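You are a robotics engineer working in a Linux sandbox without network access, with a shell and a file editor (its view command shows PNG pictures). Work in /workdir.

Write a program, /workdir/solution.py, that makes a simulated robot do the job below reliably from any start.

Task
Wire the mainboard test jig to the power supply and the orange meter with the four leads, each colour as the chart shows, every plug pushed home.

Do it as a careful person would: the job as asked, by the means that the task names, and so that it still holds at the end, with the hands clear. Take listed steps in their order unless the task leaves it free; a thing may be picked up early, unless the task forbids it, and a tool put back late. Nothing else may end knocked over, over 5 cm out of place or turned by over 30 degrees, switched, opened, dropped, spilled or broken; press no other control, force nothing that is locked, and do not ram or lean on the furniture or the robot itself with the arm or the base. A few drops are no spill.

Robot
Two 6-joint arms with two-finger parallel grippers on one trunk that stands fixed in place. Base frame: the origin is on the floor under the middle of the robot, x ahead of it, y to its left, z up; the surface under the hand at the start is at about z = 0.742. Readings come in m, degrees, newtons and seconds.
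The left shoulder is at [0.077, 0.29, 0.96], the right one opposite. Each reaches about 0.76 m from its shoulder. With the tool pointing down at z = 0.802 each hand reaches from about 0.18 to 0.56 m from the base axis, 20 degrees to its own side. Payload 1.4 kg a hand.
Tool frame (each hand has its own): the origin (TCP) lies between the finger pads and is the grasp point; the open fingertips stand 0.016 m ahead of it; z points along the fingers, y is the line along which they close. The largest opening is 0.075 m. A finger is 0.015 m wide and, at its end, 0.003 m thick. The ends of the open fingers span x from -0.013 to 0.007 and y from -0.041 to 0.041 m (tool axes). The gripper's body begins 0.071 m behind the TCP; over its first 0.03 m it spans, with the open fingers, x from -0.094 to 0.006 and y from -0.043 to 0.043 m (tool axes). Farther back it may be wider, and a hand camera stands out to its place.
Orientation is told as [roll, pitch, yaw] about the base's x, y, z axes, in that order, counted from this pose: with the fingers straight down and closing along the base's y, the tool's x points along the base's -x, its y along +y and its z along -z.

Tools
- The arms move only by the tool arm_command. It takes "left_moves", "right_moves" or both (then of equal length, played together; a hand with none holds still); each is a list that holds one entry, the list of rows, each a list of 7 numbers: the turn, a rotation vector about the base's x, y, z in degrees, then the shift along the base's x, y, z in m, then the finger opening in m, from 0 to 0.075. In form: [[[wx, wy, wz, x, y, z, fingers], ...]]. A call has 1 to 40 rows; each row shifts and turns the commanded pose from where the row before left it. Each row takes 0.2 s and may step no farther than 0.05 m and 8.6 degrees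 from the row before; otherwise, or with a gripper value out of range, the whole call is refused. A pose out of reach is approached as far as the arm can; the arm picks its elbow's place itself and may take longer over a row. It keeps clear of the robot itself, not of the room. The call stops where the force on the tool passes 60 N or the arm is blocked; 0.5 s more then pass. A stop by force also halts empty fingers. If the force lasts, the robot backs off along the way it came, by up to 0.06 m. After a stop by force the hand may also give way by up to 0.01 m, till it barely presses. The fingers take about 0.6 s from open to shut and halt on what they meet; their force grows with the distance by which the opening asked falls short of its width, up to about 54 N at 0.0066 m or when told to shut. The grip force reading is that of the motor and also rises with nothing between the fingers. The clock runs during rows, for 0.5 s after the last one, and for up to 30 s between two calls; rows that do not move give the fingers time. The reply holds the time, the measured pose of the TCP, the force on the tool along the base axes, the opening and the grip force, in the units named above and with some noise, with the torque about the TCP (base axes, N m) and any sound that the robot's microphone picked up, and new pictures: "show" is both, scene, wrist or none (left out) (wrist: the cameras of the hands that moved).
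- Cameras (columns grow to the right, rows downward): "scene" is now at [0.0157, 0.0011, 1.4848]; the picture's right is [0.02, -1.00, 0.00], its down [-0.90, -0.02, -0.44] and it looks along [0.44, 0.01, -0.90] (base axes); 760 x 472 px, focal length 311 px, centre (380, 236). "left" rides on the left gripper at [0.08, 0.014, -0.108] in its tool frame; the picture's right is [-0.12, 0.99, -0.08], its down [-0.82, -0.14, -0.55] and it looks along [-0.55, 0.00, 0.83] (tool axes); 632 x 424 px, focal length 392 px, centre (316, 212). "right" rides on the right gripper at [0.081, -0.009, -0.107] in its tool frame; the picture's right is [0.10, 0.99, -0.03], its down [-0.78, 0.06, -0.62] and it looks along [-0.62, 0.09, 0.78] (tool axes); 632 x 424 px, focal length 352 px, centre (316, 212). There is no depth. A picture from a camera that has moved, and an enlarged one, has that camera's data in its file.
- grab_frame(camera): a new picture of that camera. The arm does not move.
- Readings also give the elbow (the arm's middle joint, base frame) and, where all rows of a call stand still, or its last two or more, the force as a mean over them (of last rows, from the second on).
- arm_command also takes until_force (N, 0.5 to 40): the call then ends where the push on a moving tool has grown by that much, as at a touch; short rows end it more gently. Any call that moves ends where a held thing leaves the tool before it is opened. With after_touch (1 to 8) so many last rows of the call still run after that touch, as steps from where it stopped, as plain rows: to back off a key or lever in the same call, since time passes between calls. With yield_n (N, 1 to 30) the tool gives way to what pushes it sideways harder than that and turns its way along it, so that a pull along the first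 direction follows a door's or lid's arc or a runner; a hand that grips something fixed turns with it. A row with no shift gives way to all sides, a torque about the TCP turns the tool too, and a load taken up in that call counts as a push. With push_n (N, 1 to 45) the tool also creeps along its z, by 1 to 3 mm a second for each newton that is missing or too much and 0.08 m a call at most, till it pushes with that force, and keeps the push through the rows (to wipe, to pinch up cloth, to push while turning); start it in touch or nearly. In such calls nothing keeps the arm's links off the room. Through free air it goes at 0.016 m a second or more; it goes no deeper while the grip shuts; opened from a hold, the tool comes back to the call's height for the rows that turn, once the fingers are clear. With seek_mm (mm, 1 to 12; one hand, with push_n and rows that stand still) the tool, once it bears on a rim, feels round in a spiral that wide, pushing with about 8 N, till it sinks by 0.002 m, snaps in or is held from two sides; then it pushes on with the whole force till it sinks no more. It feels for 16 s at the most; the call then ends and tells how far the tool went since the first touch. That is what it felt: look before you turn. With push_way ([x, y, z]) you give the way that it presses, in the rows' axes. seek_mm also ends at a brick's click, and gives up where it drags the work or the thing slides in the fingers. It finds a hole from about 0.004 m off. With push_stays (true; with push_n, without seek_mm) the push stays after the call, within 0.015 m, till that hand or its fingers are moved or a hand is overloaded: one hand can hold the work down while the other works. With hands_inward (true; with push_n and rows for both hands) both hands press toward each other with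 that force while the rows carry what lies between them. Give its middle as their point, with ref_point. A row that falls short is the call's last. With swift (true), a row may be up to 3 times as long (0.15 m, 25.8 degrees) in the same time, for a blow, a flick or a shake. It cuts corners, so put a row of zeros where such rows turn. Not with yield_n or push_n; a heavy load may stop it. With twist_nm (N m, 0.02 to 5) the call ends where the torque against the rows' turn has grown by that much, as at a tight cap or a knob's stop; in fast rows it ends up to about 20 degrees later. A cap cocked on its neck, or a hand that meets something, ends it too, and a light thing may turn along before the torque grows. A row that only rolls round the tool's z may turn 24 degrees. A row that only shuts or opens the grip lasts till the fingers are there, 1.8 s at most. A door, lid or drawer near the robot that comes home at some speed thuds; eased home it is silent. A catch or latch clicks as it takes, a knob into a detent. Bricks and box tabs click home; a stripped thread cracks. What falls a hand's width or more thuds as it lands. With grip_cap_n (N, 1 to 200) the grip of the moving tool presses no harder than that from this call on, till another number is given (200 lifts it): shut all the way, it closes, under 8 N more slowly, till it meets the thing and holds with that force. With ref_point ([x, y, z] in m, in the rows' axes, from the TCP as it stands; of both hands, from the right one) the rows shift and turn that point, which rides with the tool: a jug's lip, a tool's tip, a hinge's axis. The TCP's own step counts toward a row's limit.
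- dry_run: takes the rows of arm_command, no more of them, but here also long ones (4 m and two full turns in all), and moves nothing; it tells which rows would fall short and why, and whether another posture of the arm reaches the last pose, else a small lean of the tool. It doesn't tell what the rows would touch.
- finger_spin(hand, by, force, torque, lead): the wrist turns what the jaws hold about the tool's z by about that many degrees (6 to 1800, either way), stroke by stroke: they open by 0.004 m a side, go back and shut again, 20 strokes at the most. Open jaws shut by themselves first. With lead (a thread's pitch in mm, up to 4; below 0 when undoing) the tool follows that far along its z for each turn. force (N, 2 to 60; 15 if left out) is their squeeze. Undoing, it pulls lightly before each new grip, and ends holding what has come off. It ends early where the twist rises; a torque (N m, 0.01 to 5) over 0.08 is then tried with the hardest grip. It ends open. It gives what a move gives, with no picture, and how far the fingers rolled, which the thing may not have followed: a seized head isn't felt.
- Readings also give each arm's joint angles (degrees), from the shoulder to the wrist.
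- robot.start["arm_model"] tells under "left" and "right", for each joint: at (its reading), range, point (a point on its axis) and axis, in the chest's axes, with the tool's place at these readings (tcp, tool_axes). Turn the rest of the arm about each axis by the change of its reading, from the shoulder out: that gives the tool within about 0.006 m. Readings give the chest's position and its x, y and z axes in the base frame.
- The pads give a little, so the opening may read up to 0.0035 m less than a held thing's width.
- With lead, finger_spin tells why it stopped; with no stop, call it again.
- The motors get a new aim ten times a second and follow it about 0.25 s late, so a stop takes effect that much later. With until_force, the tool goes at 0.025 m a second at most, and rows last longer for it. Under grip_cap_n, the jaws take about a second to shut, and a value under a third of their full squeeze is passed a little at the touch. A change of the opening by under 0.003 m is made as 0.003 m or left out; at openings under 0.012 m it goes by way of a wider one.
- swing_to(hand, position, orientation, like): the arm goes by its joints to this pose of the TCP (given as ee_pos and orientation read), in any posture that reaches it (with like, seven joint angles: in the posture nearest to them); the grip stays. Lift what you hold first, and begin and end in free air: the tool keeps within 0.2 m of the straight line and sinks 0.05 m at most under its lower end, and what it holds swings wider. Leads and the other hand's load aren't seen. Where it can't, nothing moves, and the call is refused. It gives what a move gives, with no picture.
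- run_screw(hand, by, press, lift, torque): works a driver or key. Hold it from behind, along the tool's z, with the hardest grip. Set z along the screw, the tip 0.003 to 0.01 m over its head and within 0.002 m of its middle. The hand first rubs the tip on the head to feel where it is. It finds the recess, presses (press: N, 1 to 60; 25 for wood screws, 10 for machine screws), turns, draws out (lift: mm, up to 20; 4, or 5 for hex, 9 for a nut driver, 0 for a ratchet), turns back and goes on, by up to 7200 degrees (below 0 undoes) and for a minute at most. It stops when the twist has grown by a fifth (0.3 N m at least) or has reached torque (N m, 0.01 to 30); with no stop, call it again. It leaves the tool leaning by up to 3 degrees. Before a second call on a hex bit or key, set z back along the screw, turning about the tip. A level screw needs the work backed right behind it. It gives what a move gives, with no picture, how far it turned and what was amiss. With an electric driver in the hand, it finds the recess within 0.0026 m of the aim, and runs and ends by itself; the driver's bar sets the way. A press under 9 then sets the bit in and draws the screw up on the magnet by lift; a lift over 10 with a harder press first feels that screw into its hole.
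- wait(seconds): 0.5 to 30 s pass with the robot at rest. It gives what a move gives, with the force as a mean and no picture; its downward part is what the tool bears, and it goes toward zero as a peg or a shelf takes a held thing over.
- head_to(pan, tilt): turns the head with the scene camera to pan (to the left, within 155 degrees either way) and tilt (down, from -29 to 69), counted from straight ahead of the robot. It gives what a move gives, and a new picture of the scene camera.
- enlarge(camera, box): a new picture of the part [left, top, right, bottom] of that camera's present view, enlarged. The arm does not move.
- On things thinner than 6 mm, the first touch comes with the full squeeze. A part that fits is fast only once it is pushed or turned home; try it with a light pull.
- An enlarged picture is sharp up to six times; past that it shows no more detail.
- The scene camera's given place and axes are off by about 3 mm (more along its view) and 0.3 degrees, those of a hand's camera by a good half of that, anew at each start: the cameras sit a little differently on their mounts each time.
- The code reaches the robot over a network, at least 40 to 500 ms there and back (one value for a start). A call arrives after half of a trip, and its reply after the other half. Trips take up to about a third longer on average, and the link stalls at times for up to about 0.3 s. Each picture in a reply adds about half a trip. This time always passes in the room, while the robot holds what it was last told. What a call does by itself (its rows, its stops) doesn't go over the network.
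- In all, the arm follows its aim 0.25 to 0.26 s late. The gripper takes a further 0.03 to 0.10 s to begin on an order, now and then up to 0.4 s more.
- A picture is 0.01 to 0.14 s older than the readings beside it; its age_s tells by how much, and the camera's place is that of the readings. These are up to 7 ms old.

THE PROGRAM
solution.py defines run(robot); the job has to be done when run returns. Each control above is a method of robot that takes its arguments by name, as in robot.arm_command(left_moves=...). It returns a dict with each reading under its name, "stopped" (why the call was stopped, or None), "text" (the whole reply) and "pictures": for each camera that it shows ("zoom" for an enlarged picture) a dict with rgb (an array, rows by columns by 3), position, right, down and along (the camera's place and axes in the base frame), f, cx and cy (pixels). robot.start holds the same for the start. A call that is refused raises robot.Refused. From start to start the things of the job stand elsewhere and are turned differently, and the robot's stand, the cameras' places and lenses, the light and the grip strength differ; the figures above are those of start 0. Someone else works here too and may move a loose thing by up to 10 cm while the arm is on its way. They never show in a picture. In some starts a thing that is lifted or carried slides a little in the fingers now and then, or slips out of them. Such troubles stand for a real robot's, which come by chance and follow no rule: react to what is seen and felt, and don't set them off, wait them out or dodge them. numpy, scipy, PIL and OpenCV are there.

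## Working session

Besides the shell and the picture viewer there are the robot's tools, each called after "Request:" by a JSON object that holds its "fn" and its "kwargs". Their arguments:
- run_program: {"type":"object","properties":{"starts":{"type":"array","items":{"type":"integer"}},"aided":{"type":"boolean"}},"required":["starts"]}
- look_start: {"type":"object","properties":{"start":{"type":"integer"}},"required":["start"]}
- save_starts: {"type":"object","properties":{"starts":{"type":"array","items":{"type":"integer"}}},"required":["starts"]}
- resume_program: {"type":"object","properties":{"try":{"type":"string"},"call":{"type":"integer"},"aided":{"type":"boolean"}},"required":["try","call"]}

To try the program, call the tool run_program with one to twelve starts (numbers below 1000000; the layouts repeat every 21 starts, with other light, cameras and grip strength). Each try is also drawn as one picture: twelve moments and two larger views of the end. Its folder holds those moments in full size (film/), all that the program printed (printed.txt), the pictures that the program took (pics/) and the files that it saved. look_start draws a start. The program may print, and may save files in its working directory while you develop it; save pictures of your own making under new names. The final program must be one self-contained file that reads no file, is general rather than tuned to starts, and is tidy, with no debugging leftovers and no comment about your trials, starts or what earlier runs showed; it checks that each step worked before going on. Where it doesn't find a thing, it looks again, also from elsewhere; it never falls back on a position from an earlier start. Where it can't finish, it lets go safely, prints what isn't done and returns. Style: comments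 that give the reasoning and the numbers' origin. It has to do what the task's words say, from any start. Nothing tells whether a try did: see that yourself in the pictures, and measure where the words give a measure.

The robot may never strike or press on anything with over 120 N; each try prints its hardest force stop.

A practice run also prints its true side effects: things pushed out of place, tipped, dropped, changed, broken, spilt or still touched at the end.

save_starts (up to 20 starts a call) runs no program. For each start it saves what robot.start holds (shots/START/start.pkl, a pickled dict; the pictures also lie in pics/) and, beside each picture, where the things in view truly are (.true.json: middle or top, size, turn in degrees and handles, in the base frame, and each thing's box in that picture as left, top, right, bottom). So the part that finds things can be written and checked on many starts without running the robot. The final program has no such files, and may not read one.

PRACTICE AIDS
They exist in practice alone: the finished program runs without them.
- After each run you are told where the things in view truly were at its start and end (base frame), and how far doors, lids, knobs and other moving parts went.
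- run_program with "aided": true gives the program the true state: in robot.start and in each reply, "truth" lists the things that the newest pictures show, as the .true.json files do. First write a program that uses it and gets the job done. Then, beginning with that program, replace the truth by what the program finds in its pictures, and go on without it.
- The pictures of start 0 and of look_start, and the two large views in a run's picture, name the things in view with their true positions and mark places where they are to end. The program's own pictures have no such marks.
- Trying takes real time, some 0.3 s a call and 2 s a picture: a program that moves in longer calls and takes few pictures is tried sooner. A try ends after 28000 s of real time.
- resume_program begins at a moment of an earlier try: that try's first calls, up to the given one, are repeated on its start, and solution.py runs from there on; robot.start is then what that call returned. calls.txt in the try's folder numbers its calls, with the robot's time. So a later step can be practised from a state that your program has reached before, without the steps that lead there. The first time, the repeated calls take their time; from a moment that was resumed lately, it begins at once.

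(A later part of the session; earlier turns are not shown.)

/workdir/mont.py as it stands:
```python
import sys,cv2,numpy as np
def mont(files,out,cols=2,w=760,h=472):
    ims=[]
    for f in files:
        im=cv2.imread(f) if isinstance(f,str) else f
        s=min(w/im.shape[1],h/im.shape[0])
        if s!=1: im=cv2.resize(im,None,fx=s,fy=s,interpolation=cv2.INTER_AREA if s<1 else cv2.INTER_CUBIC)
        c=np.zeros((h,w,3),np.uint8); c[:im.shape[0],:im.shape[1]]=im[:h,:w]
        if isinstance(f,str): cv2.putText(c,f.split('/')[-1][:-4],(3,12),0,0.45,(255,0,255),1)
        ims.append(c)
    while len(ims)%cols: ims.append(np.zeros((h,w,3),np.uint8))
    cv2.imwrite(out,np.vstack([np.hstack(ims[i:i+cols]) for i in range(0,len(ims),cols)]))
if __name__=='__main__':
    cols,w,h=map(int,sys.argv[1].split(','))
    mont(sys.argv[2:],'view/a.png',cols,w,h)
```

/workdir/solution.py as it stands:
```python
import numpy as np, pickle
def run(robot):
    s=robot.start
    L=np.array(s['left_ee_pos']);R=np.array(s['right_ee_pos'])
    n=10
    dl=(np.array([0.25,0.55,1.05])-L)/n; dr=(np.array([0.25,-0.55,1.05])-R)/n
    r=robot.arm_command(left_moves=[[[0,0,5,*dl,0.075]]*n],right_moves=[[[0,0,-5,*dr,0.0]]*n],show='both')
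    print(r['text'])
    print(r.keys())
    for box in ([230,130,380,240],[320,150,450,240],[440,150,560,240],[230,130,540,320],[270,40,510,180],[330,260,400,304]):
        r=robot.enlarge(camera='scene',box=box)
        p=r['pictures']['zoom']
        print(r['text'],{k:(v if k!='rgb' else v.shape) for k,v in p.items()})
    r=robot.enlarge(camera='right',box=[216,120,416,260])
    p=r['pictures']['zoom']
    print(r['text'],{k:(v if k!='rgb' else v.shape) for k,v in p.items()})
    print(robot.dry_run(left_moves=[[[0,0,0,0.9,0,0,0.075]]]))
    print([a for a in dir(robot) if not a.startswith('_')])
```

View /workdir/view/a.png

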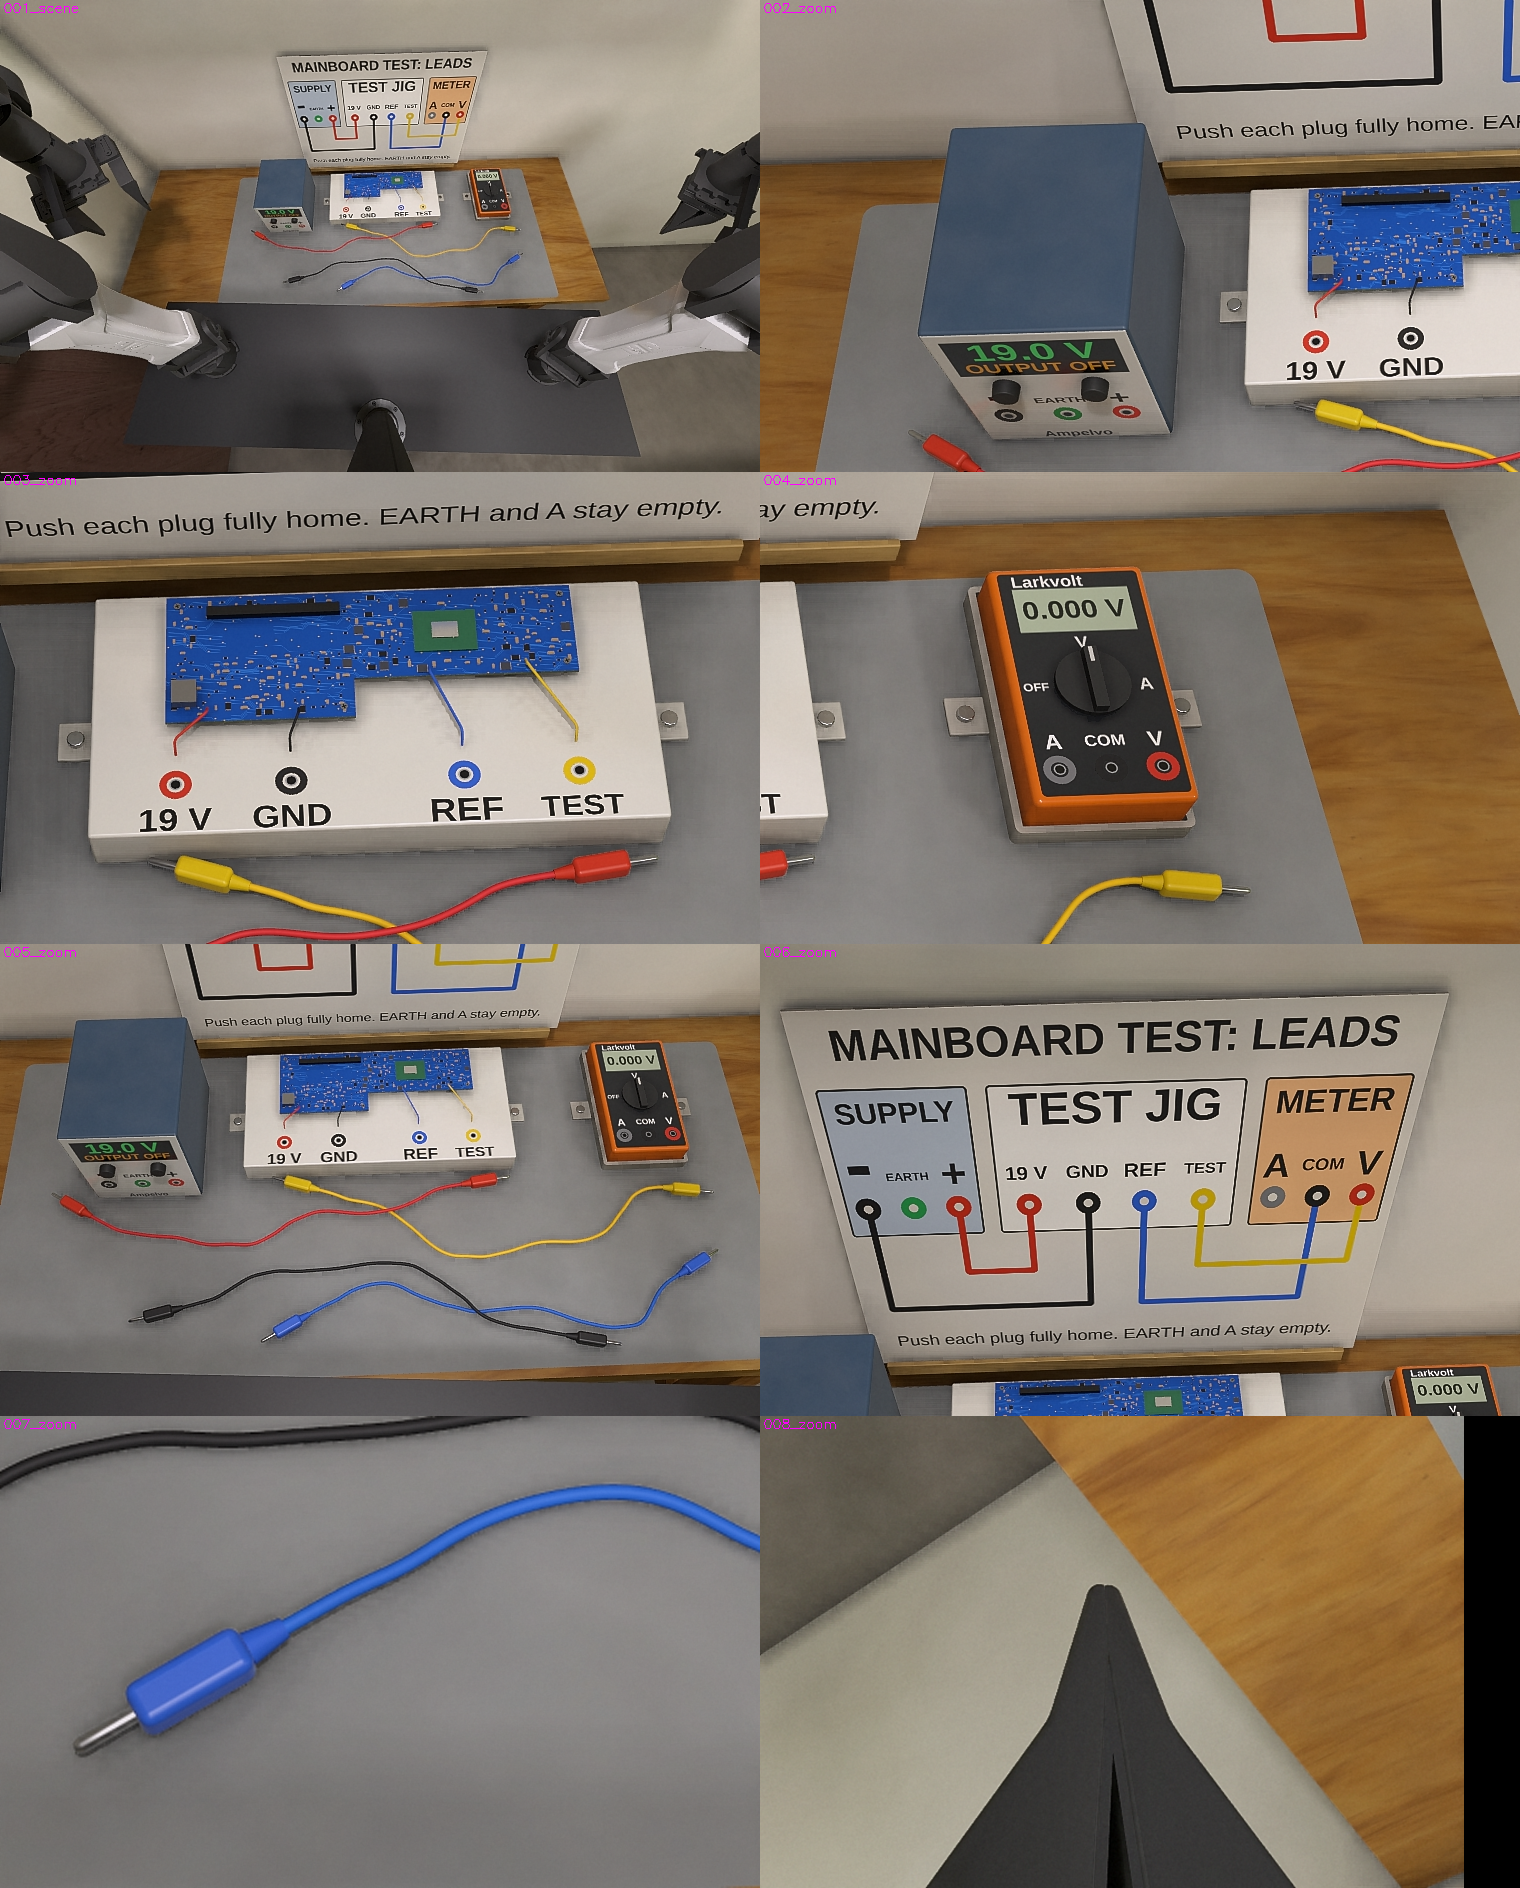

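```bash
cd /workdir && mkdir -p dev && cat > dev/kin.py <<'EOF'
import numpy as np, pickle, cv2, time
from scipy.spatial.transform import Rotation as Rot
DOWN=np.diag([-1.0,1.0,-1.0])
def rv(v): return cv2.Rodrigues(np.asarray(v,float))[0]
def logr(R): return Rot.from_matrix(R).as_rotvec()
def unit(v): v=np.asarray(v,float); return v/np.linalg.norm(v)
J=[0,1,3,4,5,6]
class Kin:
    def __init__(s,start,side):
        m=start['arm_model'][side]; c=np.array(start['chest position']); A=np.array(start['chest axes']).T
        s.at=np.radians(m['at'])[J]; s.lim=np.radians(m['range'])[J]
        s.pt=np.array(m['point'])[J]@A.T+c; s.ax=np.array(m['axis'])[J]@A.T
        s.ax/=np.linalg.norm(s.ax,axis=1)[:,None]
        s.p0=A@np.array(m['tcp'])+c; s.R0=Rot.from_matrix(A@np.array(m['tool_axes']).T).as_matrix()
    def fk(s,q,full=False):
        R=np.eye(3);t=np.zeros(3);P=[];X=[]
        for i in range(6):
            P.append(R@s.pt[i]+t);X.append(R@s.ax[i])
            Q=rv(s.ax[i]*(q[i]-s.at[i])); t=t+R@(s.pt[i]-Q@s.pt[i]); R=R@Q
        if full: return R@s.R0,R@s.p0+t,np.array(P),np.array(X)
        return R@s.R0,R@s.p0+t
    def ik(s,R,p,q):
        q=np.array(q,float)
        for it in range(60):
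            Rc,pc,P,X=s.fk(q,True)
            e=np.r_[p-pc,0.2*logr(R@Rc.T)]
            if np.linalg.norm(e)<1e-5: break
            Jm=np.vstack([np.cross(X,pc-P).T,0.2*X.T])
            d=np.linalg.solve(Jm.T@Jm+1e-5*np.eye(6),Jm.T@e)
            q=q+d*min(1,0.4/np.abs(d).max())
        return q,np.linalg.norm(e)
    def margin(s,q): return np.degrees(min((q-s.lim[:,0]).min(),(s.lim[:,1]-q).min()))
def pose(r,side):
    return Rot.from_euler('xyz',r[side+'_orientation'],degrees=True).as_matrix()@DOWN,np.array(r[side+'_ee_pos'])
def joints(r,side): return np.radians(r[side+'_joint angles'])[J]
def toolR(az,tilt):
    """camera side (tool x) toward azimuth az; fingers lean by tilt toward that side"""
    return rv([0,0,np.radians(az-180)])@rv([0,np.radians(tilt),0])@DOWN
class Rec:
    def __init__(s,robot): s.r=robot; s.log=[('start',{},s.strip(robot.start))]; s.last=robot.start; s.Refused=robot.Refused; s.start=robot.start
    def strip(s,r):
        r=dict(r); r['pictures']={c:{k:v for k,v in p.items() if k!='rgb'} for c,p in r.get('pictures',{}).items()}; return r
    def __getattr__(s,n):
        def f(**k):
            r=getattr(s.r,n)(**k); s.log.append((n,k,s.strip(r)))
            if 'left_ee_pos' in r: s.last=r
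            return r
        return f
    def save(s): pickle.dump(s.log,open('log.pkl','wb'))
class Arm:
    def __init__(s,rb,side):
        s.rb=rb;s.side=side;s.k=Kin(rb.start,side);s.R,s.p=pose(rb.start,side);s.g=rb.start[side+'_grip_width']
    def go(s,R=None,p=None,g=None,step=0.03,turn=7,hold=0,**kw):
        R=s.R if R is None else R; p=s.p if p is None else np.array(p,float); g=s.g if g is None else g
        w=np.degrees(logr(R@s.R.T)); d=p-s.p
        n=int(max(1,np.ceil(np.linalg.norm(w)/turn),np.ceil(np.linalg.norm(d)/step)))
        rows=[[*map(float,w/n),*map(float,d/n),g]]*n+[[0,0,0,0,0,0,g]]*hold
        while rows:
            r=s.rb.arm_command(**{s.side+'_moves':[rows[:40]]},**kw); rows=rows[40:]
        s.R,s.p,s.g=R,p,g
        ex=[l for l in r['text'].split('\n') if not l.startswith(('time','left_','right_','chest','head')) and 'joints allow' not in l]
        if ex: print('   !!',ex)
        return r
    def rep(s,tag=''):
        r=s.rb.last;R,p=pose(r,s.side)
        print(tag,'t',r['time'],'p',p,'err mm',np.round((p-s.p)*1e3,1),'deg',np.round(np.degrees(logr(R@s.R.T)),1),'F',r[s.side+'_wrist_force'],'T',r[s.side+'_wrist_torque'],'g',r[s.side+'_grip_width'],r[s.side+'_grip_force'],'q',r[s.side+'_joint angles'])
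EOF
cat > dev/t1.py <<'EOF'
import sys; sys.path.insert(0,'dev')
from kin import *
np.set_printoptions(precision=4,suppress=True,linewidth=200)
for i in range(3):
    st=pickle.load(open(f'shots/{i}/start.pkl','rb'))
    for side in ('left','right'):
        k=Kin(st,side)
        R,p,P,X=k.fk(np.radians([0,0,90,90,90,0]),True)
        print(i,side,p,np.degrees(logr(R@DOWN.T)));
        if i==0: print(np.c_[P,X])
k=Kin(st,'left')
for az,t,p in [(180,0,(0.4,0.3,0.75)),(90,35,(0.35,0.3,0.75)),(180,35,(0.35,0.3,0.75)),(0,35,(0.4,0.3,0.78)),(180,-55,(0.45,0.1,0.79)),(150,-55,(0.45,0.1,0.79))]:
    q,e=k.ik(toolR(az,t),np.array(p),np.radians([0,30,90,50,90,0])); print(az,t,p,np.degrees(q),e,k.margin(q))
EOF
python3 dev/t1.py
```

```text
0 left [0.2807 0.3003 1.0437] [-0.0016  0.0052  0.0107]
[[ 0.0598  0.3002  0.9191  0.      0.     -1.    ]
 [ 0.0798  0.3002  0.96   -0.0001  1.      0.    ]
 [ 0.0798  0.3002  1.224  -0.0001  1.      0.    ]
 [ 0.3247  0.3002  1.284  -0.0001  1.      0.    ]
 [ 0.3642  0.3002  1.21    1.      0.0001 -0.0001]
 [ 0.3247  0.3003  1.1747  0.0001  0.      1.    ]]
0 right [ 0.2809 -0.2998  1.0437] [-0.0019 -0.0111  0.0116]
[[ 0.0598 -0.2998  0.9191  0.      0.      1.    ]
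 [ 0.0798 -0.2998  0.96   -0.0001  1.      0.    ]
 [ 0.0798 -0.2998  1.224  -0.0001  1.      0.    ]
 [ 0.3248 -0.2997  1.284  -0.0001  1.      0.    ]
 [ 0.3643 -0.2997  1.21   -1.     -0.0001 -0.0001]
 [ 0.3249 -0.2998  1.1747  0.0002  0.     -1.    ]]
1 left [0.2807 0.3    1.0437] [ 0.0039 -0.0056  0.0024]
1 right [ 0.2806 -0.3     1.0437] [0.0011 0.0094 0.0018]
2 left [0.281  0.3    1.0437] [ 0.0015 -0.0026 -0.0023]
2 right [ 0.281  -0.3001  1.0437] [-0.0006 -0.0007 -0.0012]
180 0 (0.4, 0.3, 0.75) [ -0.0059  41.5582 103.7269  34.7173  89.9985  -0.0036] 4.32505565738151e-06 53.282706288152475
90 35 (0.35, 0.3, 0.75) [ 24.373   44.9557 117.1458  34.018  121.4959 -61.0539] 1.828621945122222e-07 53.98197499162507
180 35 (0.35, 0.3, 0.75) [-0.0055 65.3576 74.4657 75.1793 90.0007 -0.0025] 2.338555227583378e-07 12.820660300330154
0 35 (0.4, 0.3, 0.78) [  -0.0137   24.0973  160.9246  -40.0207   89.9912 -180.0092] 1.9388559800525186e-07 -62.00920076225074
180 -55 (0.45, 0.1, 0.79) [ 35.6274  31.2314 131.4244 -31.9096 118.5     22.3455] 5.329929370321975e-08 43.575632071210066
150 -55 (0.45, 0.1, 0.79) [ 26.1774  30.0207 136.6682 -41.6264  86.8694  -2.193 ] 1.7703999172732143e-07 38.331780340379574
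```

```bash
cd /workdir && cat > dev/e1.py <<'EOF'
def run(robot):
    np.set_printoptions(precision=4,suppress=True,linewidth=250)
    rb=Rec(robot); L=Arm(rb,'left'); Rr=Arm(rb,'right')
    def park(a):
        sg=1 if a.side=='left' else -1
        a.go(toolR(180+sg*50,-15),[0.27,sg*0.54,1.0],0.075)
    park(L);L.rep('park');park(Rr);Rr.rep('park')
    for i in range(3): L.go();L.rep('hold')
    for i in range(6): L.go(p=L.p+[0.002,0,0]);L.rep('x+')
    for i in range(6): L.go(p=L.p+[-0.002,0,0]);L.rep('x-')
    for i in range(4): L.go(p=L.p+[0,0,0.002]);L.rep('z+')
    for i in range(4): L.go(p=L.p+[0,0,-0.002]);L.rep('z-')
    rb.enlarge(camera='scene',box=[320,155,450,235])
    rb.enlarge(camera='scene',box=[230,130,540,320])
    tgt=np.array([0.49,-0.01,0.775])
    for a in (L,Rr):
        sg=1 if a.side=='left' else -1
        for az,t,d in [(0,0,.16),(-40,0,.13),(-40,-20,.13),(-40,-40,.14),(0,-40,.16),(-80,-30,.15),(-100,0,.14),(-100,25,.12),(-70,30,.10),(-40,0,.13),(10,25,.12),(50,20,.13),(50,0,.15),(20,-20,.15),(-40,0,.13)]:
            R=toolR(180+sg*az,t); p=tgt-R@np.array([-0.55,0,0.83])*d+R[:,0]*-0.02
            p[2]=max(p[2],0.87)
            q,e=a.k.ik(R,p,joints(rb.last,a.side))
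            if e>1e-3 or a.k.margin(q)<3: print('skip',az,t,np.degrees(q)); continue
            a.go(R,p,hold=2,show='wrist');a.rep(f'{len(rb.log)} {az} {t}')
        a.go(toolR(180,0),[0.33,sg*0.15,0.98]);park(a)
    # side view of the left gripper from the right camera
    L.go(toolR(180,0),[0.30,0.18,0.90],0.0)
    Rr.go(toolR(270,-50),[0.31,-0.06,0.97],0.075,hold=2,show='both');Rr.rep();L.rep()
    rb.enlarge(camera='right',box=[216,120,416,260])
    rb.save()
EOF
cat dev/kin.py dev/e1.py > solution.py
```

```text
(no output)
```

Request:
{"fn": "run_program", "kwargs": {"starts": [0], "aided": true}}

```text
start 0: the program ran to its end; ended at 80 s after 44 calls; force stops 0; side effects: none; picture: runs/003_start0/film.png
truly, at the start (base frame, m): red patch lead middle [0.354, 0.104, 0.746]; red banana plug middle [0.37, 0.329, 0.748], turned -29.0 degrees; red banana plug middle [0.407, -0.123, 0.748], turned 12.0 degrees; yellow patch lead middle [0.354, -0.127, 0.746]; yellow banana plug middle [0.399, 0.093, 0.748], turned -15.0 degrees; yellow banana plug middle [0.399, -0.341, 0.748], turned -5.0 degrees; black patch lead middle [0.28, 0.0, 0.746]; black banana plug middle [0.246, 0.223, 0.748], turned 17.0 degrees; black banana plug middle [0.23, -0.222, 0.748], turned -9.0 degrees; blue patch lead middle [0.266, -0.128, 0.745]; blue banana plug middle [0.234, 0.092, 0.748], turned 33.0 degrees; blue banana plug middle [0.318, -0.337, 0.748], turned 33.0 degrees; small power supply middle [0.447, 0.247, 0.806], turned -87.0 degrees; orange meter middle [0.504, -0.289, 0.76], turned -86.0 degrees
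truly, at the end (base frame, m): red patch lead middle [0.354, 0.104, 0.746]; red banana plug middle [0.37, 0.329, 0.748], turned -29.0 degrees; red banana plug middle [0.407, -0.123, 0.748], turned 12.0 degrees; yellow patch lead middle [0.354, -0.127, 0.746]; yellow banana plug middle [0.399, 0.093, 0.748], turned -15.0 degrees; yellow banana plug middle [0.399, -0.341, 0.748], turned -5.0 degrees; black patch lead middle [0.28, 0.0, 0.746]; black banana plug middle [0.246, 0.223, 0.748], turned 17.0 degrees; black banana plug middle [0.23, -0.222, 0.748], turned -9.0 degrees; blue patch lead middle [0.266, -0.128, 0.745]; blue banana plug middle [0.234, 0.092, 0.748], turned 33.0 degrees; blue banana plug middle [0.318, -0.337, 0.748], turned 33.0 degrees; small power supply middle [0.447, 0.247, 0.806], turned -87.0 degrees; orange meter middle [0.504, -0.289, 0.76], turned -86.0 degrees
3  ]
skip -70 30 [ 42.4794  89.796   -3.7732 119.4481 103.4367 -24.8727]
skip -40 0 [35.741  73.9803  9.7232 96.2153 90.002  -4.2708]
skip 10 25 [ 28.3385  83.243    3.5943 112.4382  74.7707  35.7126]
skip 50 20 [26.6417 68.3074 25.9506 90.2704 70.5337 75.9458]
skip 50 0 [37.7951 67.4673 20.0602 92.2887 89.9891 87.8178]
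33 20 -20 t 43.0 p [ 0.3954 -0.0449  0.8718] err mm [ 0.6 -0.2  1.2] deg [ 0.   0.  -0.2] F [-3.1, 4.1, -0.4] T [-0.01, 0.0, -0.05] g 0.075 0.0 q [47.5, 47.1, 0.0, 61.9, 63.0, 108.5, 66.1]
skip -40 0 [35.7411 77.3104  2.9022 99.6835 90.0021 -4.2711]
skip 0 0 [35.5038 63.9729 23.1627 92.873  89.9974 35.5155]
skip -40 0 [33.8748 69.4143 18.2534 92.2527 89.9989 -6.1155]
36 -40 -20 t 53.5 p [ 0.4265 -0.0638  0.8718] err mm [1.8 1.  1.8] deg [-0.1 -0.5 -0.3] F [-1.8, -0.7, -0.2] T [0.02, -0.06, -0.05] g 0.075 0.0 q [32.7, 30.3, 0.0, 90.8, 38.7, 88.0, -6.7]
37 -40 -40 t 55.1 p [ 0.3998 -0.0866  0.8702] err mm [ 0.5 -0.5  0.2] deg [-0.3  0.1 -0.2] F [2.0, 2.2, -1.1] T [-0.03, 0.0, -0.02] g 0.075 0.1 q [30.5, 10.9, 0.0, 125.4, 4.3, 84.3, -7.2]
38 0 -40 t 57.5 p [ 0.3542 -0.0082  0.8709] err mm [1.7 1.8 0.9] deg [ 0.  -0.4  0.4] F [-1.1, -0.7, -0.1] T [-0.02, 0.0, 0.02] g 0.075 0.1 q [53.0, 19.4, 0.0, 112.1, 21.2, 121.0, 44.9]
39 -80 -30 t 61.0 p [ 0.4703 -0.1249  0.8713] err mm [ 0.5 -0.3  1.3] deg [ 0.1 -0.4 -0.4] F [-3.4, -1.2, 0.2] T [-0.03, -0.03, -0.05] g 0.075 0.0 q [18.0, 32.2, 0.0, 88.8, 43.2, 63.9, -58.0]
skip -100 0 [ 32.6421  80.658   -6.4411 105.4736  90.0205 -67.4014]
skip -100 25 [ 44.153   85.3553  -2.8732 111.5541 110.5715 -53.4984]
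skip -70 30 [ 41.1011  89.2253  -2.8732 119.2186 104.0752 -25.9945]
skip -40 0 [33.8748 73.7201  9.4436 96.7607 89.9989 -6.1154]
skip 10 25 [ 26.6194  81.9558   5.9186 111.8971  75.3305  34.1293]
skip 50 20 [24.6713 65.34   31.5282 88.2781 70.6958 73.9279]
skip 50 0 [35.999  63.3664 27.5485 88.9679 89.9902 86.0337]
40 20 -20 t 65.2 p [0.3947 0.0262 0.8707] err mm [-0.1  1.5  0.1] deg [ 0.  -0.2  0.3] F [-3.9, -4.1, -1.3] T [0.02, 0.0, 0.03] g 0.075 0.0 q [46.0, 43.0, 0.0, 69.5, 58.9, 108.3, 64.4]
skip -40 0 [33.8748 73.7213  9.4409 96.762  89.9989 -6.1154]
 t 79.5 p [ 0.3085 -0.0598  0.9685] err mm [-1.5  0.2 -1.5] deg [-0.2  0.4 -0.6] F [-1.7, -0.5, 0.2] T [-0.08, 0.09, -0.06] g 0.075 0.0 q [29.7, -4.1, 0.0, 119.4, 34.2, 48.5, -47.7]
 t 79.5 p [0.2983 0.1831 0.9015] err mm [-1.7  3.1  1.5] deg [ 0.4 -0.1 -0.3] F [-2.1, 0.8, 0.9] T [0.01, 0.0, 0.0] g 0.0 41.2 q [22.7, 10.0, 0.0, 111.8, 58.2, 90.4, 22.5]
```

```bash
cd /workdir && cut -c1-220 runs/003_start0/printed.txt | head -36; P=runs/003_start0/pics; ls $P | grep png | tr '\n' ' '; python3 mont.py 3,632,424 $(ls $P/*.png | tail -n +6)
```

```text
park t 3.4 p [0.2672 0.5426 0.9985] err mm [-2.8  2.6 -1.5] deg [0.  0.4 0.2] F [-3.4, -4.2, -1.6] T [-0.01, 0.04, 0.06] g 0.075 0.1 q [-49.4, 6.3, 0.0, 93.0, 66.0, 90.5, 0.7]
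park t 7.0 p [ 0.2687 -0.5415  0.9998] err mm [-1.3 -1.5 -0.2] deg [-0.   0.4 -0.4] F [-1.6, 3.0, -2.0] T [-0.02, 0.0, -0.02] g 0.075 0.0 q [-49.0, 6.3, 0.0, 92.7, 66.2, 90.6, 1.2]
hold t 7.9 p [0.2672 0.5427 0.9985] err mm [-2.8  2.7 -1.5] deg [0.  0.4 0.2] F [-2.2, -2.2, -1.4] T [-0.01, 0.02, 0.05] g 0.075 0.2 q [-49.4, 6.3, 0.0, 93.0, 65.9, 90.5, 0.7]
hold t 8.7 p [0.2672 0.5427 0.9985] err mm [-2.8  2.7 -1.5] deg [0.  0.4 0.3] F [-1.8, -2.9, -1.5] T [-0.03, 0.04, 0.05] g 0.075 0.1 q [-49.4, 6.3, 0.0, 93.0, 65.9, 90.5, 0.7]
hold t 9.6 p [0.2672 0.5427 0.9985] err mm [-2.8  2.7 -1.5] deg [0.  0.4 0.3] F [-2.2, -1.9, -1.4] T [0.01, -0.01, 0.05] g 0.075 0.1 q [-49.4, 6.3, 0.0, 93.0, 65.9, 90.5, 0.7]
x+ t 10.4 p [0.2692 0.543  0.9995] err mm [-2.8  3.  -0.5] deg [ 0.2  0.2 -0. ] F [-3.8, -2.4, -1.9] T [-0.01, 0.0, -0.03] g 0.075 0.1 q [-49.1, 6.4, 0.0, 92.6, 66.0, 90.5, 0.8]
x+ t 11.2 p [0.2712 0.5424 0.9996] err mm [-2.8  2.4 -0.4] deg [ 0.2  0.2 -0.3] F [-2.1, -2.7, -0.6] T [0.03, 0.0, 0.01] g 0.075 0.0 q [-48.8, 6.6, 0.0, 92.4, 66.0, 90.5, 0.8]
x+ t 12.1 p [0.2745 0.5418 0.9999] err mm [-1.5  1.8 -0.1] deg [ 0.2  0.1 -0.4] F [-2.6, -1.8, -1.9] T [-0.02, 0.01, -0.06] g 0.075 0.1 q [-48.3, 6.9, 0.0, 92.0, 66.0, 90.5, 1.2]
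x+ t 12.9 p [0.2764 0.5426 1.0001] err mm [-1.6  2.6  0.1] deg [ 0.2  0.1 -0.4] F [-1.8, -1.0, -1.5] T [0.03, 0.0, -0.02] g 0.075 0.0 q [-48.2, 7.3, 0.0, 91.6, 66.0, 90.5, 1.3]
x+ t 13.7 p [0.2796 0.5426 1.0001] err mm [-0.4  2.6  0.1] deg [ 0.2 -0.1 -0.4] F [-2.1, -1.5, -1.6] T [0.02, -0.02, -0.02] g 0.075 0.0 q [-47.8, 7.7, 0.0, 91.0, 66.0, 90.5, 1.7]
x+ t 14.6 p [0.2817 0.542  0.9996] err mm [-0.3  2.  -0.4] deg [ 0.1 -0.1 -0.5] F [-3.7, -3.4, -2.1] T [0.02, -0.03, -0.04] g 0.075 0.1 q [-47.5, 8.0, 0.0, 90.8, 66.1, 90.5, 2.0]
x- t 15.4 p [0.2804 0.5422 0.9996] err mm [ 0.4  2.2 -0.4] deg [ 0.1 -0.1 -0.3] F [2.3, 2.2, 1.8] T [-0.03, 0.0, -0.05] g 0.075 0.2 q [-47.7, 7.9, 0.0, 91.0, 66.0, 90.5, 2.0]
x- t 16.2 p [0.2785 0.5417 0.9999] err mm [ 0.5  1.7 -0.1] deg [ 0.1 -0.1 -0.1] F [1.9, 2.0, 2.0] T [-0.03, -0.03, 0.06] g 0.075 0.0 q [-47.9, 7.5, 0.0, 91.4, 66.0, 90.5, 1.9]
x- t 17.1 p [0.2763 0.5417 1.    ] err mm [0.3 1.7 0. ] deg [ 0.1 -0.1  0.1] F [2.4, 2.8, 1.4] T [-0.02, 0.01, 0.0] g 0.075 0.0 q [-48.2, 7.2, 0.0, 91.7, 66.1, 90.5, 1.9]
x- t 17.9 p [0.2748 0.5418 0.9997] err mm [ 0.8  1.8 -0.3] deg [0.1 0.1 0.1] F [2.1, 2.0, 1.1] T [-0.03, -0.03, 0.0] g 0.075 0.0 q [-48.3, 7.1, 0.0, 91.9, 66.1, 90.5, 1.7]
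x- t 18.7 p [0.2725 0.5406 0.9995] err mm [ 0.5  0.6 -0.5] deg [-0.   0.1  0.1] F [2.5, 2.2, 1.0] T [0.01, 0.02, 0.06] g 0.075 0.0 q [-48.5, 6.5, 0.0, 92.5, 66.0, 90.5, 1.6]
x- t 19.6 p [0.2702 0.5401 1.0001] err mm [0.2 0.1 0.1] deg [0.1 0.1 0.1] F [3.2, 2.6, 1.4] T [-0.01, 0.0, 0.05] g 0.075 0.0 q [-48.8, 6.1, 0.0, 92.9, 66.0, 90.5, 1.3]
z+ t 20.4 p [0.2706 0.5404 1.0012] err mm [ 0.6  0.4 -0.8] deg [0.1 0.  0.1] F [-0.4, -1.1, -1.0] T [0.05, -0.02, 0.07] g 0.075 0.0 q [-48.7, 6.1, 0.0, 92.5, 66.2, 90.5, 1.3]
z+ t 21.3 p [0.27   0.541  1.0038] err mm [ 0.   1.  -0.2] deg [0.3 0.  0.2] F [-1.0, -1.6, -1.8] T [0.01, 0.01, 0.01] g 0.075 0.0 q [-48.8, 6.1, 0.0, 92.0, 66.7, 90.5, 1.2]
z+ t 22.1 p [0.2695 0.5414 1.006 ] err mm [-0.5  1.4  0. ] deg [0.3 0.  0.2] F [-0.8, -1.7, -2.5] T [0.01, -0.04, 0.05] g 0.075 0.1 q [-49.0, 6.1, 0.0, 91.5, 67.2, 90.5, 1.1]
z+ t 22.9 p [0.2697 0.5408 1.0083] err mm [-0.3  0.8  0.3] deg [0.2 0.1 0.1] F [-1.6, -2.0, -2.8] T [0.01, -0.02, -0.01] g 0.075 0.1 q [-48.8, 6.2, 0.0, 91.0, 67.7, 90.5, 1.1]
z- t 23.8 p [0.2695 0.5411 1.0082] err mm [-0.5  1.1  2.2] deg [0.2 0.1 0.1] F [-1.0, 0.1, 1.2] T [0.02, -0.03, 0.03] g 0.075 0.0 q [-48.9, 6.2, 0.0, 91.0, 67.7, 90.5, 1.1]
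z- t 24.6 p [0.2687 0.54   1.0049] err mm [-1.3  0.   0.9] deg [-0.   0.3  0.1] F [-0.6, -1.1, 0.2] T [-0.04, 0.03, 0.02] g 0.075 0.0 q [-48.9, 6.2, 0.0, 91.7, 67.4, 90.5, 1.1]
z- t 25.4 p [0.2688 0.5405 1.0034] err mm [-1.2  0.5  1.4] deg [0.  0.2 0.1] F [0.6, 1.1, 1.5] T [-0.02, 0.03, 0.02] g 0.075 0.0 q [-48.9, 6.2, 0.0, 92.0, 67.0, 90.5, 1.1]
z- t 26.3 p [0.2691 0.54   1.0018] err mm [-0.9  0.   1.8] deg [-0.   0.3  0.1] F [0.3, 1.1, 1.7] T [0.0, 0.03, 0.02] g 0.075 0.1 q [-48.8, 6.2, 0.0, 92.4, 66.7, 90.5, 1.1]
skip 0 0 [ 37.3725  76.6865  -1.9279 105.1057  89.9958  37.377 ]
skip -40 0 [ 35.7414  80.8752  -4.4378 103.3394  90.0027  -4.2725]
29 -40 -20 t 31.3 p [0.4233 0.045  0.874 ] err mm [-1.4  0.2  4. ] deg [ 0.1 -0.3  0.1] F [-3.2, 2.3, -0.2] T [0.02, -0.01, 0.03] g 0.075 0.0 q [35.0, 32.0, 0.0, 87.7, 40.2, 88.6, -4.7]
30 -40 -40 t 33.0 p [0.399  0.0658 0.8707] err mm [-0.3 -0.3  0.7] deg [0.3 0.3 0.1] F [2.1, -2.7, -1.3] T [-0.02, 0.02, 0.05] g 0.075 0.0 q [33.5, 12.9, 0.0, 122.7, 4.9, 85.9, -4.9]
31 0 -40 t 35.3 p [ 0.3517 -0.0093  0.8721] err mm [-0.8  0.7  2.1] deg [ 0.1 -0.2 -0.4] F [-1.5, 2.8, -0.2] T [0.0, 0.02, -0.05] g 0.075 0.0 q [54.8, 22.0, 0.0, 107.8, 24.0, 121.7, 46.9]
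32 -80 -30 t 38.8 p [0.4681 0.1079 0.8717] err mm [-1.7  3.3  1.7] deg [ 0.1 -0.3  0.5] F [-4.4, 1.0, 0.5] T [0.05, -0.02, 0.04] g 0.075 0.0 q [20.3, 32.8, 0.0, 87.9, 42.6, 64.7, -55.5]
skip -100 0 [ 34.5275  79.7731  -3.7732 103.7558  90.0146 -65.5238]
skip -100 25 [ 45.6     86.09    -3.7732 112.001  110.229  -52.13  ]
skip -70 30 [ 42.4794  89.796   -3.7732 119.4481 103.4367 -24.8727]
skip -40 0 [35.741  73.9803  9.7232 96.2153 90.002  -4.2708]
skip 10 25 [ 28.3385  83.243    3.5943 112.4382  74.7707  35.7126]
000_left.png 000_right.png 000_scene.png 030_zoom.png 031_zoom.png 032_left.png 034_left.png 035_left.png 036_left.png 038_left.png 042_right.png 044_right.png 045_right.png 046_right.png 048_right.png 054_right.png 054_scene.png 055_zoom.png 
```

View /workdir/view/a.png

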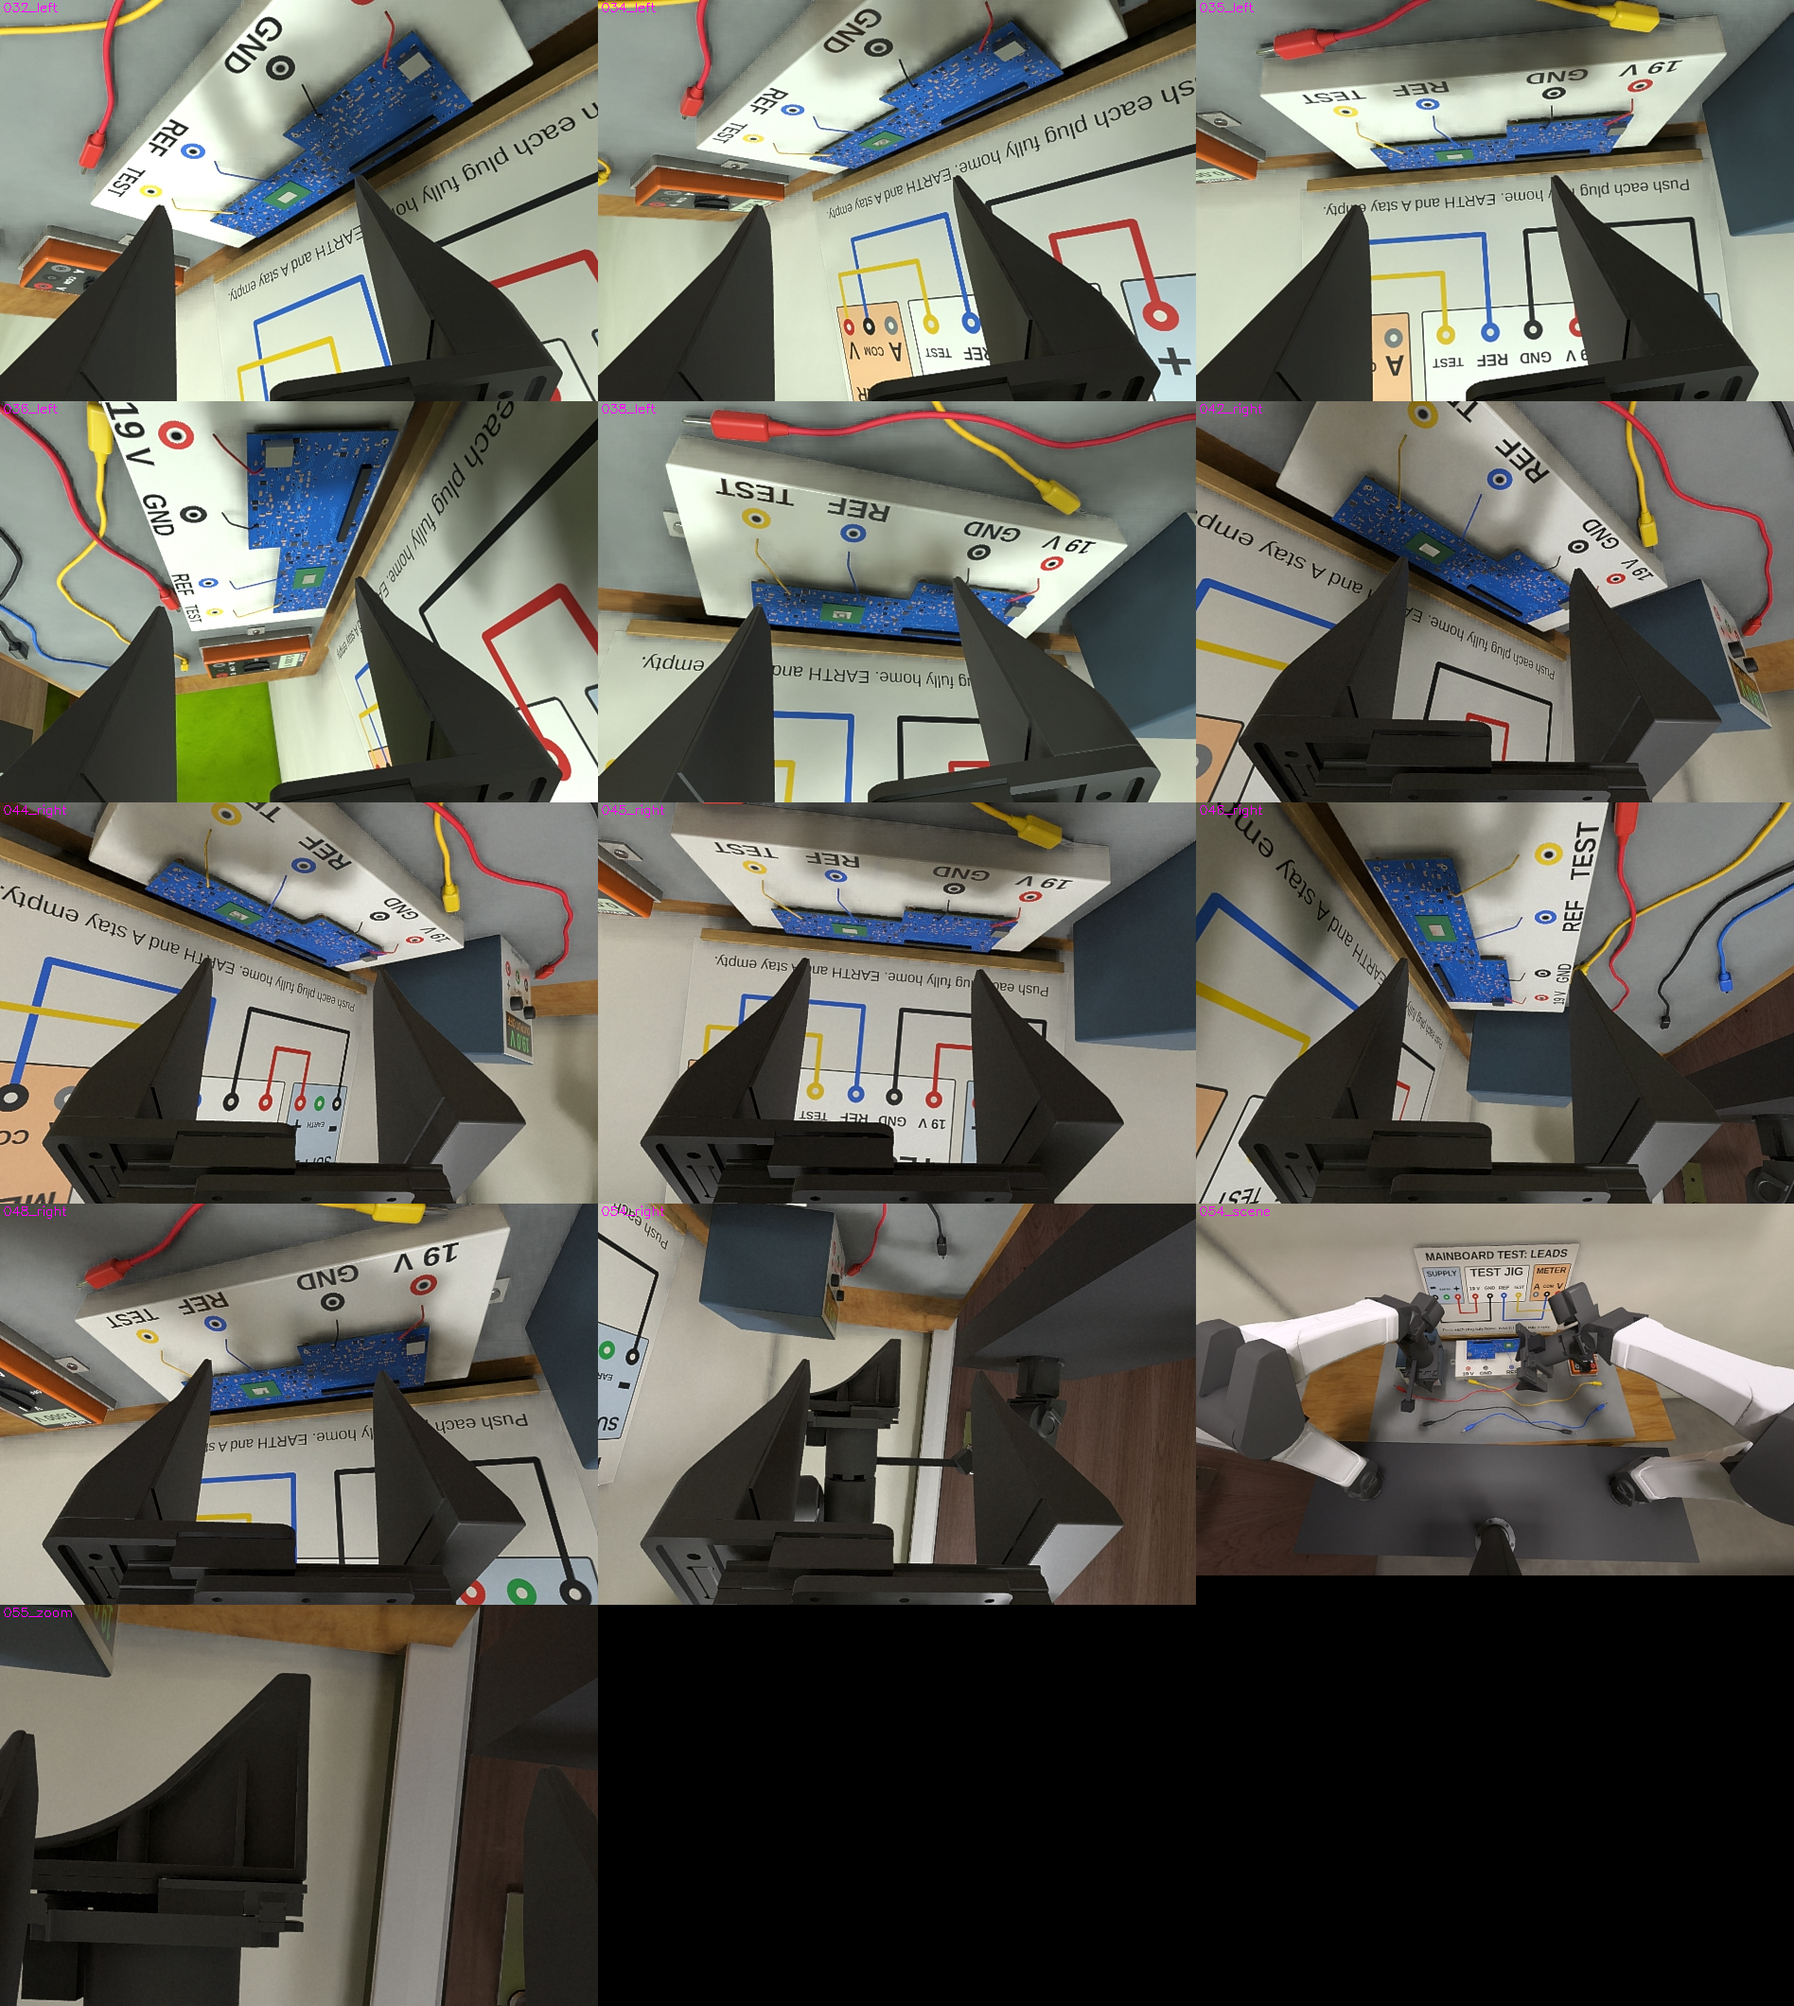

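```bash
cd /workdir && ls runs/003_start0 runs/003_start0/pics | head -20; python3 -c "
import pickle
L=pickle.load(open('runs/003_start0/log.pkl','rb'))
print(L[29][2]['truth'][:3]); print(L[29][2]['pictures'])
"; P=runs/003_start0/pics; python3 mont.py 1,1520,944 $P/030_zoom.png $P/031_zoom.png; cat $P/030_zoom.json
```

```text
runs/003_start0:
calls.txt
film
film.png
log.pkl
pics
printed.txt
solution.py

runs/003_start0/pics:
000_left.json
000_left.png
000_right.json
000_right.png
000_scene.json
000_scene.png
030_zoom.json
030_zoom.png
031_zoom.json
031_zoom.png
[{'name': 'red patch lead', 'centre': [0.354, 0.104, 0.746], 'corners': [[0.401, -0.094, 0.748], [0.401, -0.094, 0.748], [0.355, 0.303, 0.748], [0.355, 0.303, 0.748]], 'top_z': 0.748}, {'name': 'red banana plug', 'centre': [0.37, 0.329, 0.748], 'size': [0.012, 0.012, 0.045], 'yaw': -29.0, 'tilt': 90, 'foot_top_z': [0.742, 0.754]}, {'name': 'red banana plug', 'centre': [0.407, -0.123, 0.748], 'size': [0.012, 0.012, 0.045], 'yaw': 12.0, 'tilt': 90, 'foot_top_z': [0.742, 0.754]}]
{'left': {'position': array([0.308 , 0.16  , 0.9033]), 'right': array([0.6632, 0.7357, 0.1369]), 'down': array([ 0.1279, -0.2917,  0.9479]), 'along': array([ 0.7374, -0.6112, -0.2876]), 'f': 391.7, 'cx': 316.0, 'cy': 212.0, 'age_s': 0.079}}
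{"position": [0.0157, 0.0011, 1.4848], "right": [0.0185, -0.9998, 0.0], "down": [-0.9, -0.0166, -0.4356], "along": [0.4355, 0.008, -0.9001], "f": 1819.2, "cx": 350.8, "cy": 475.7, "age_s": 0.079}
```

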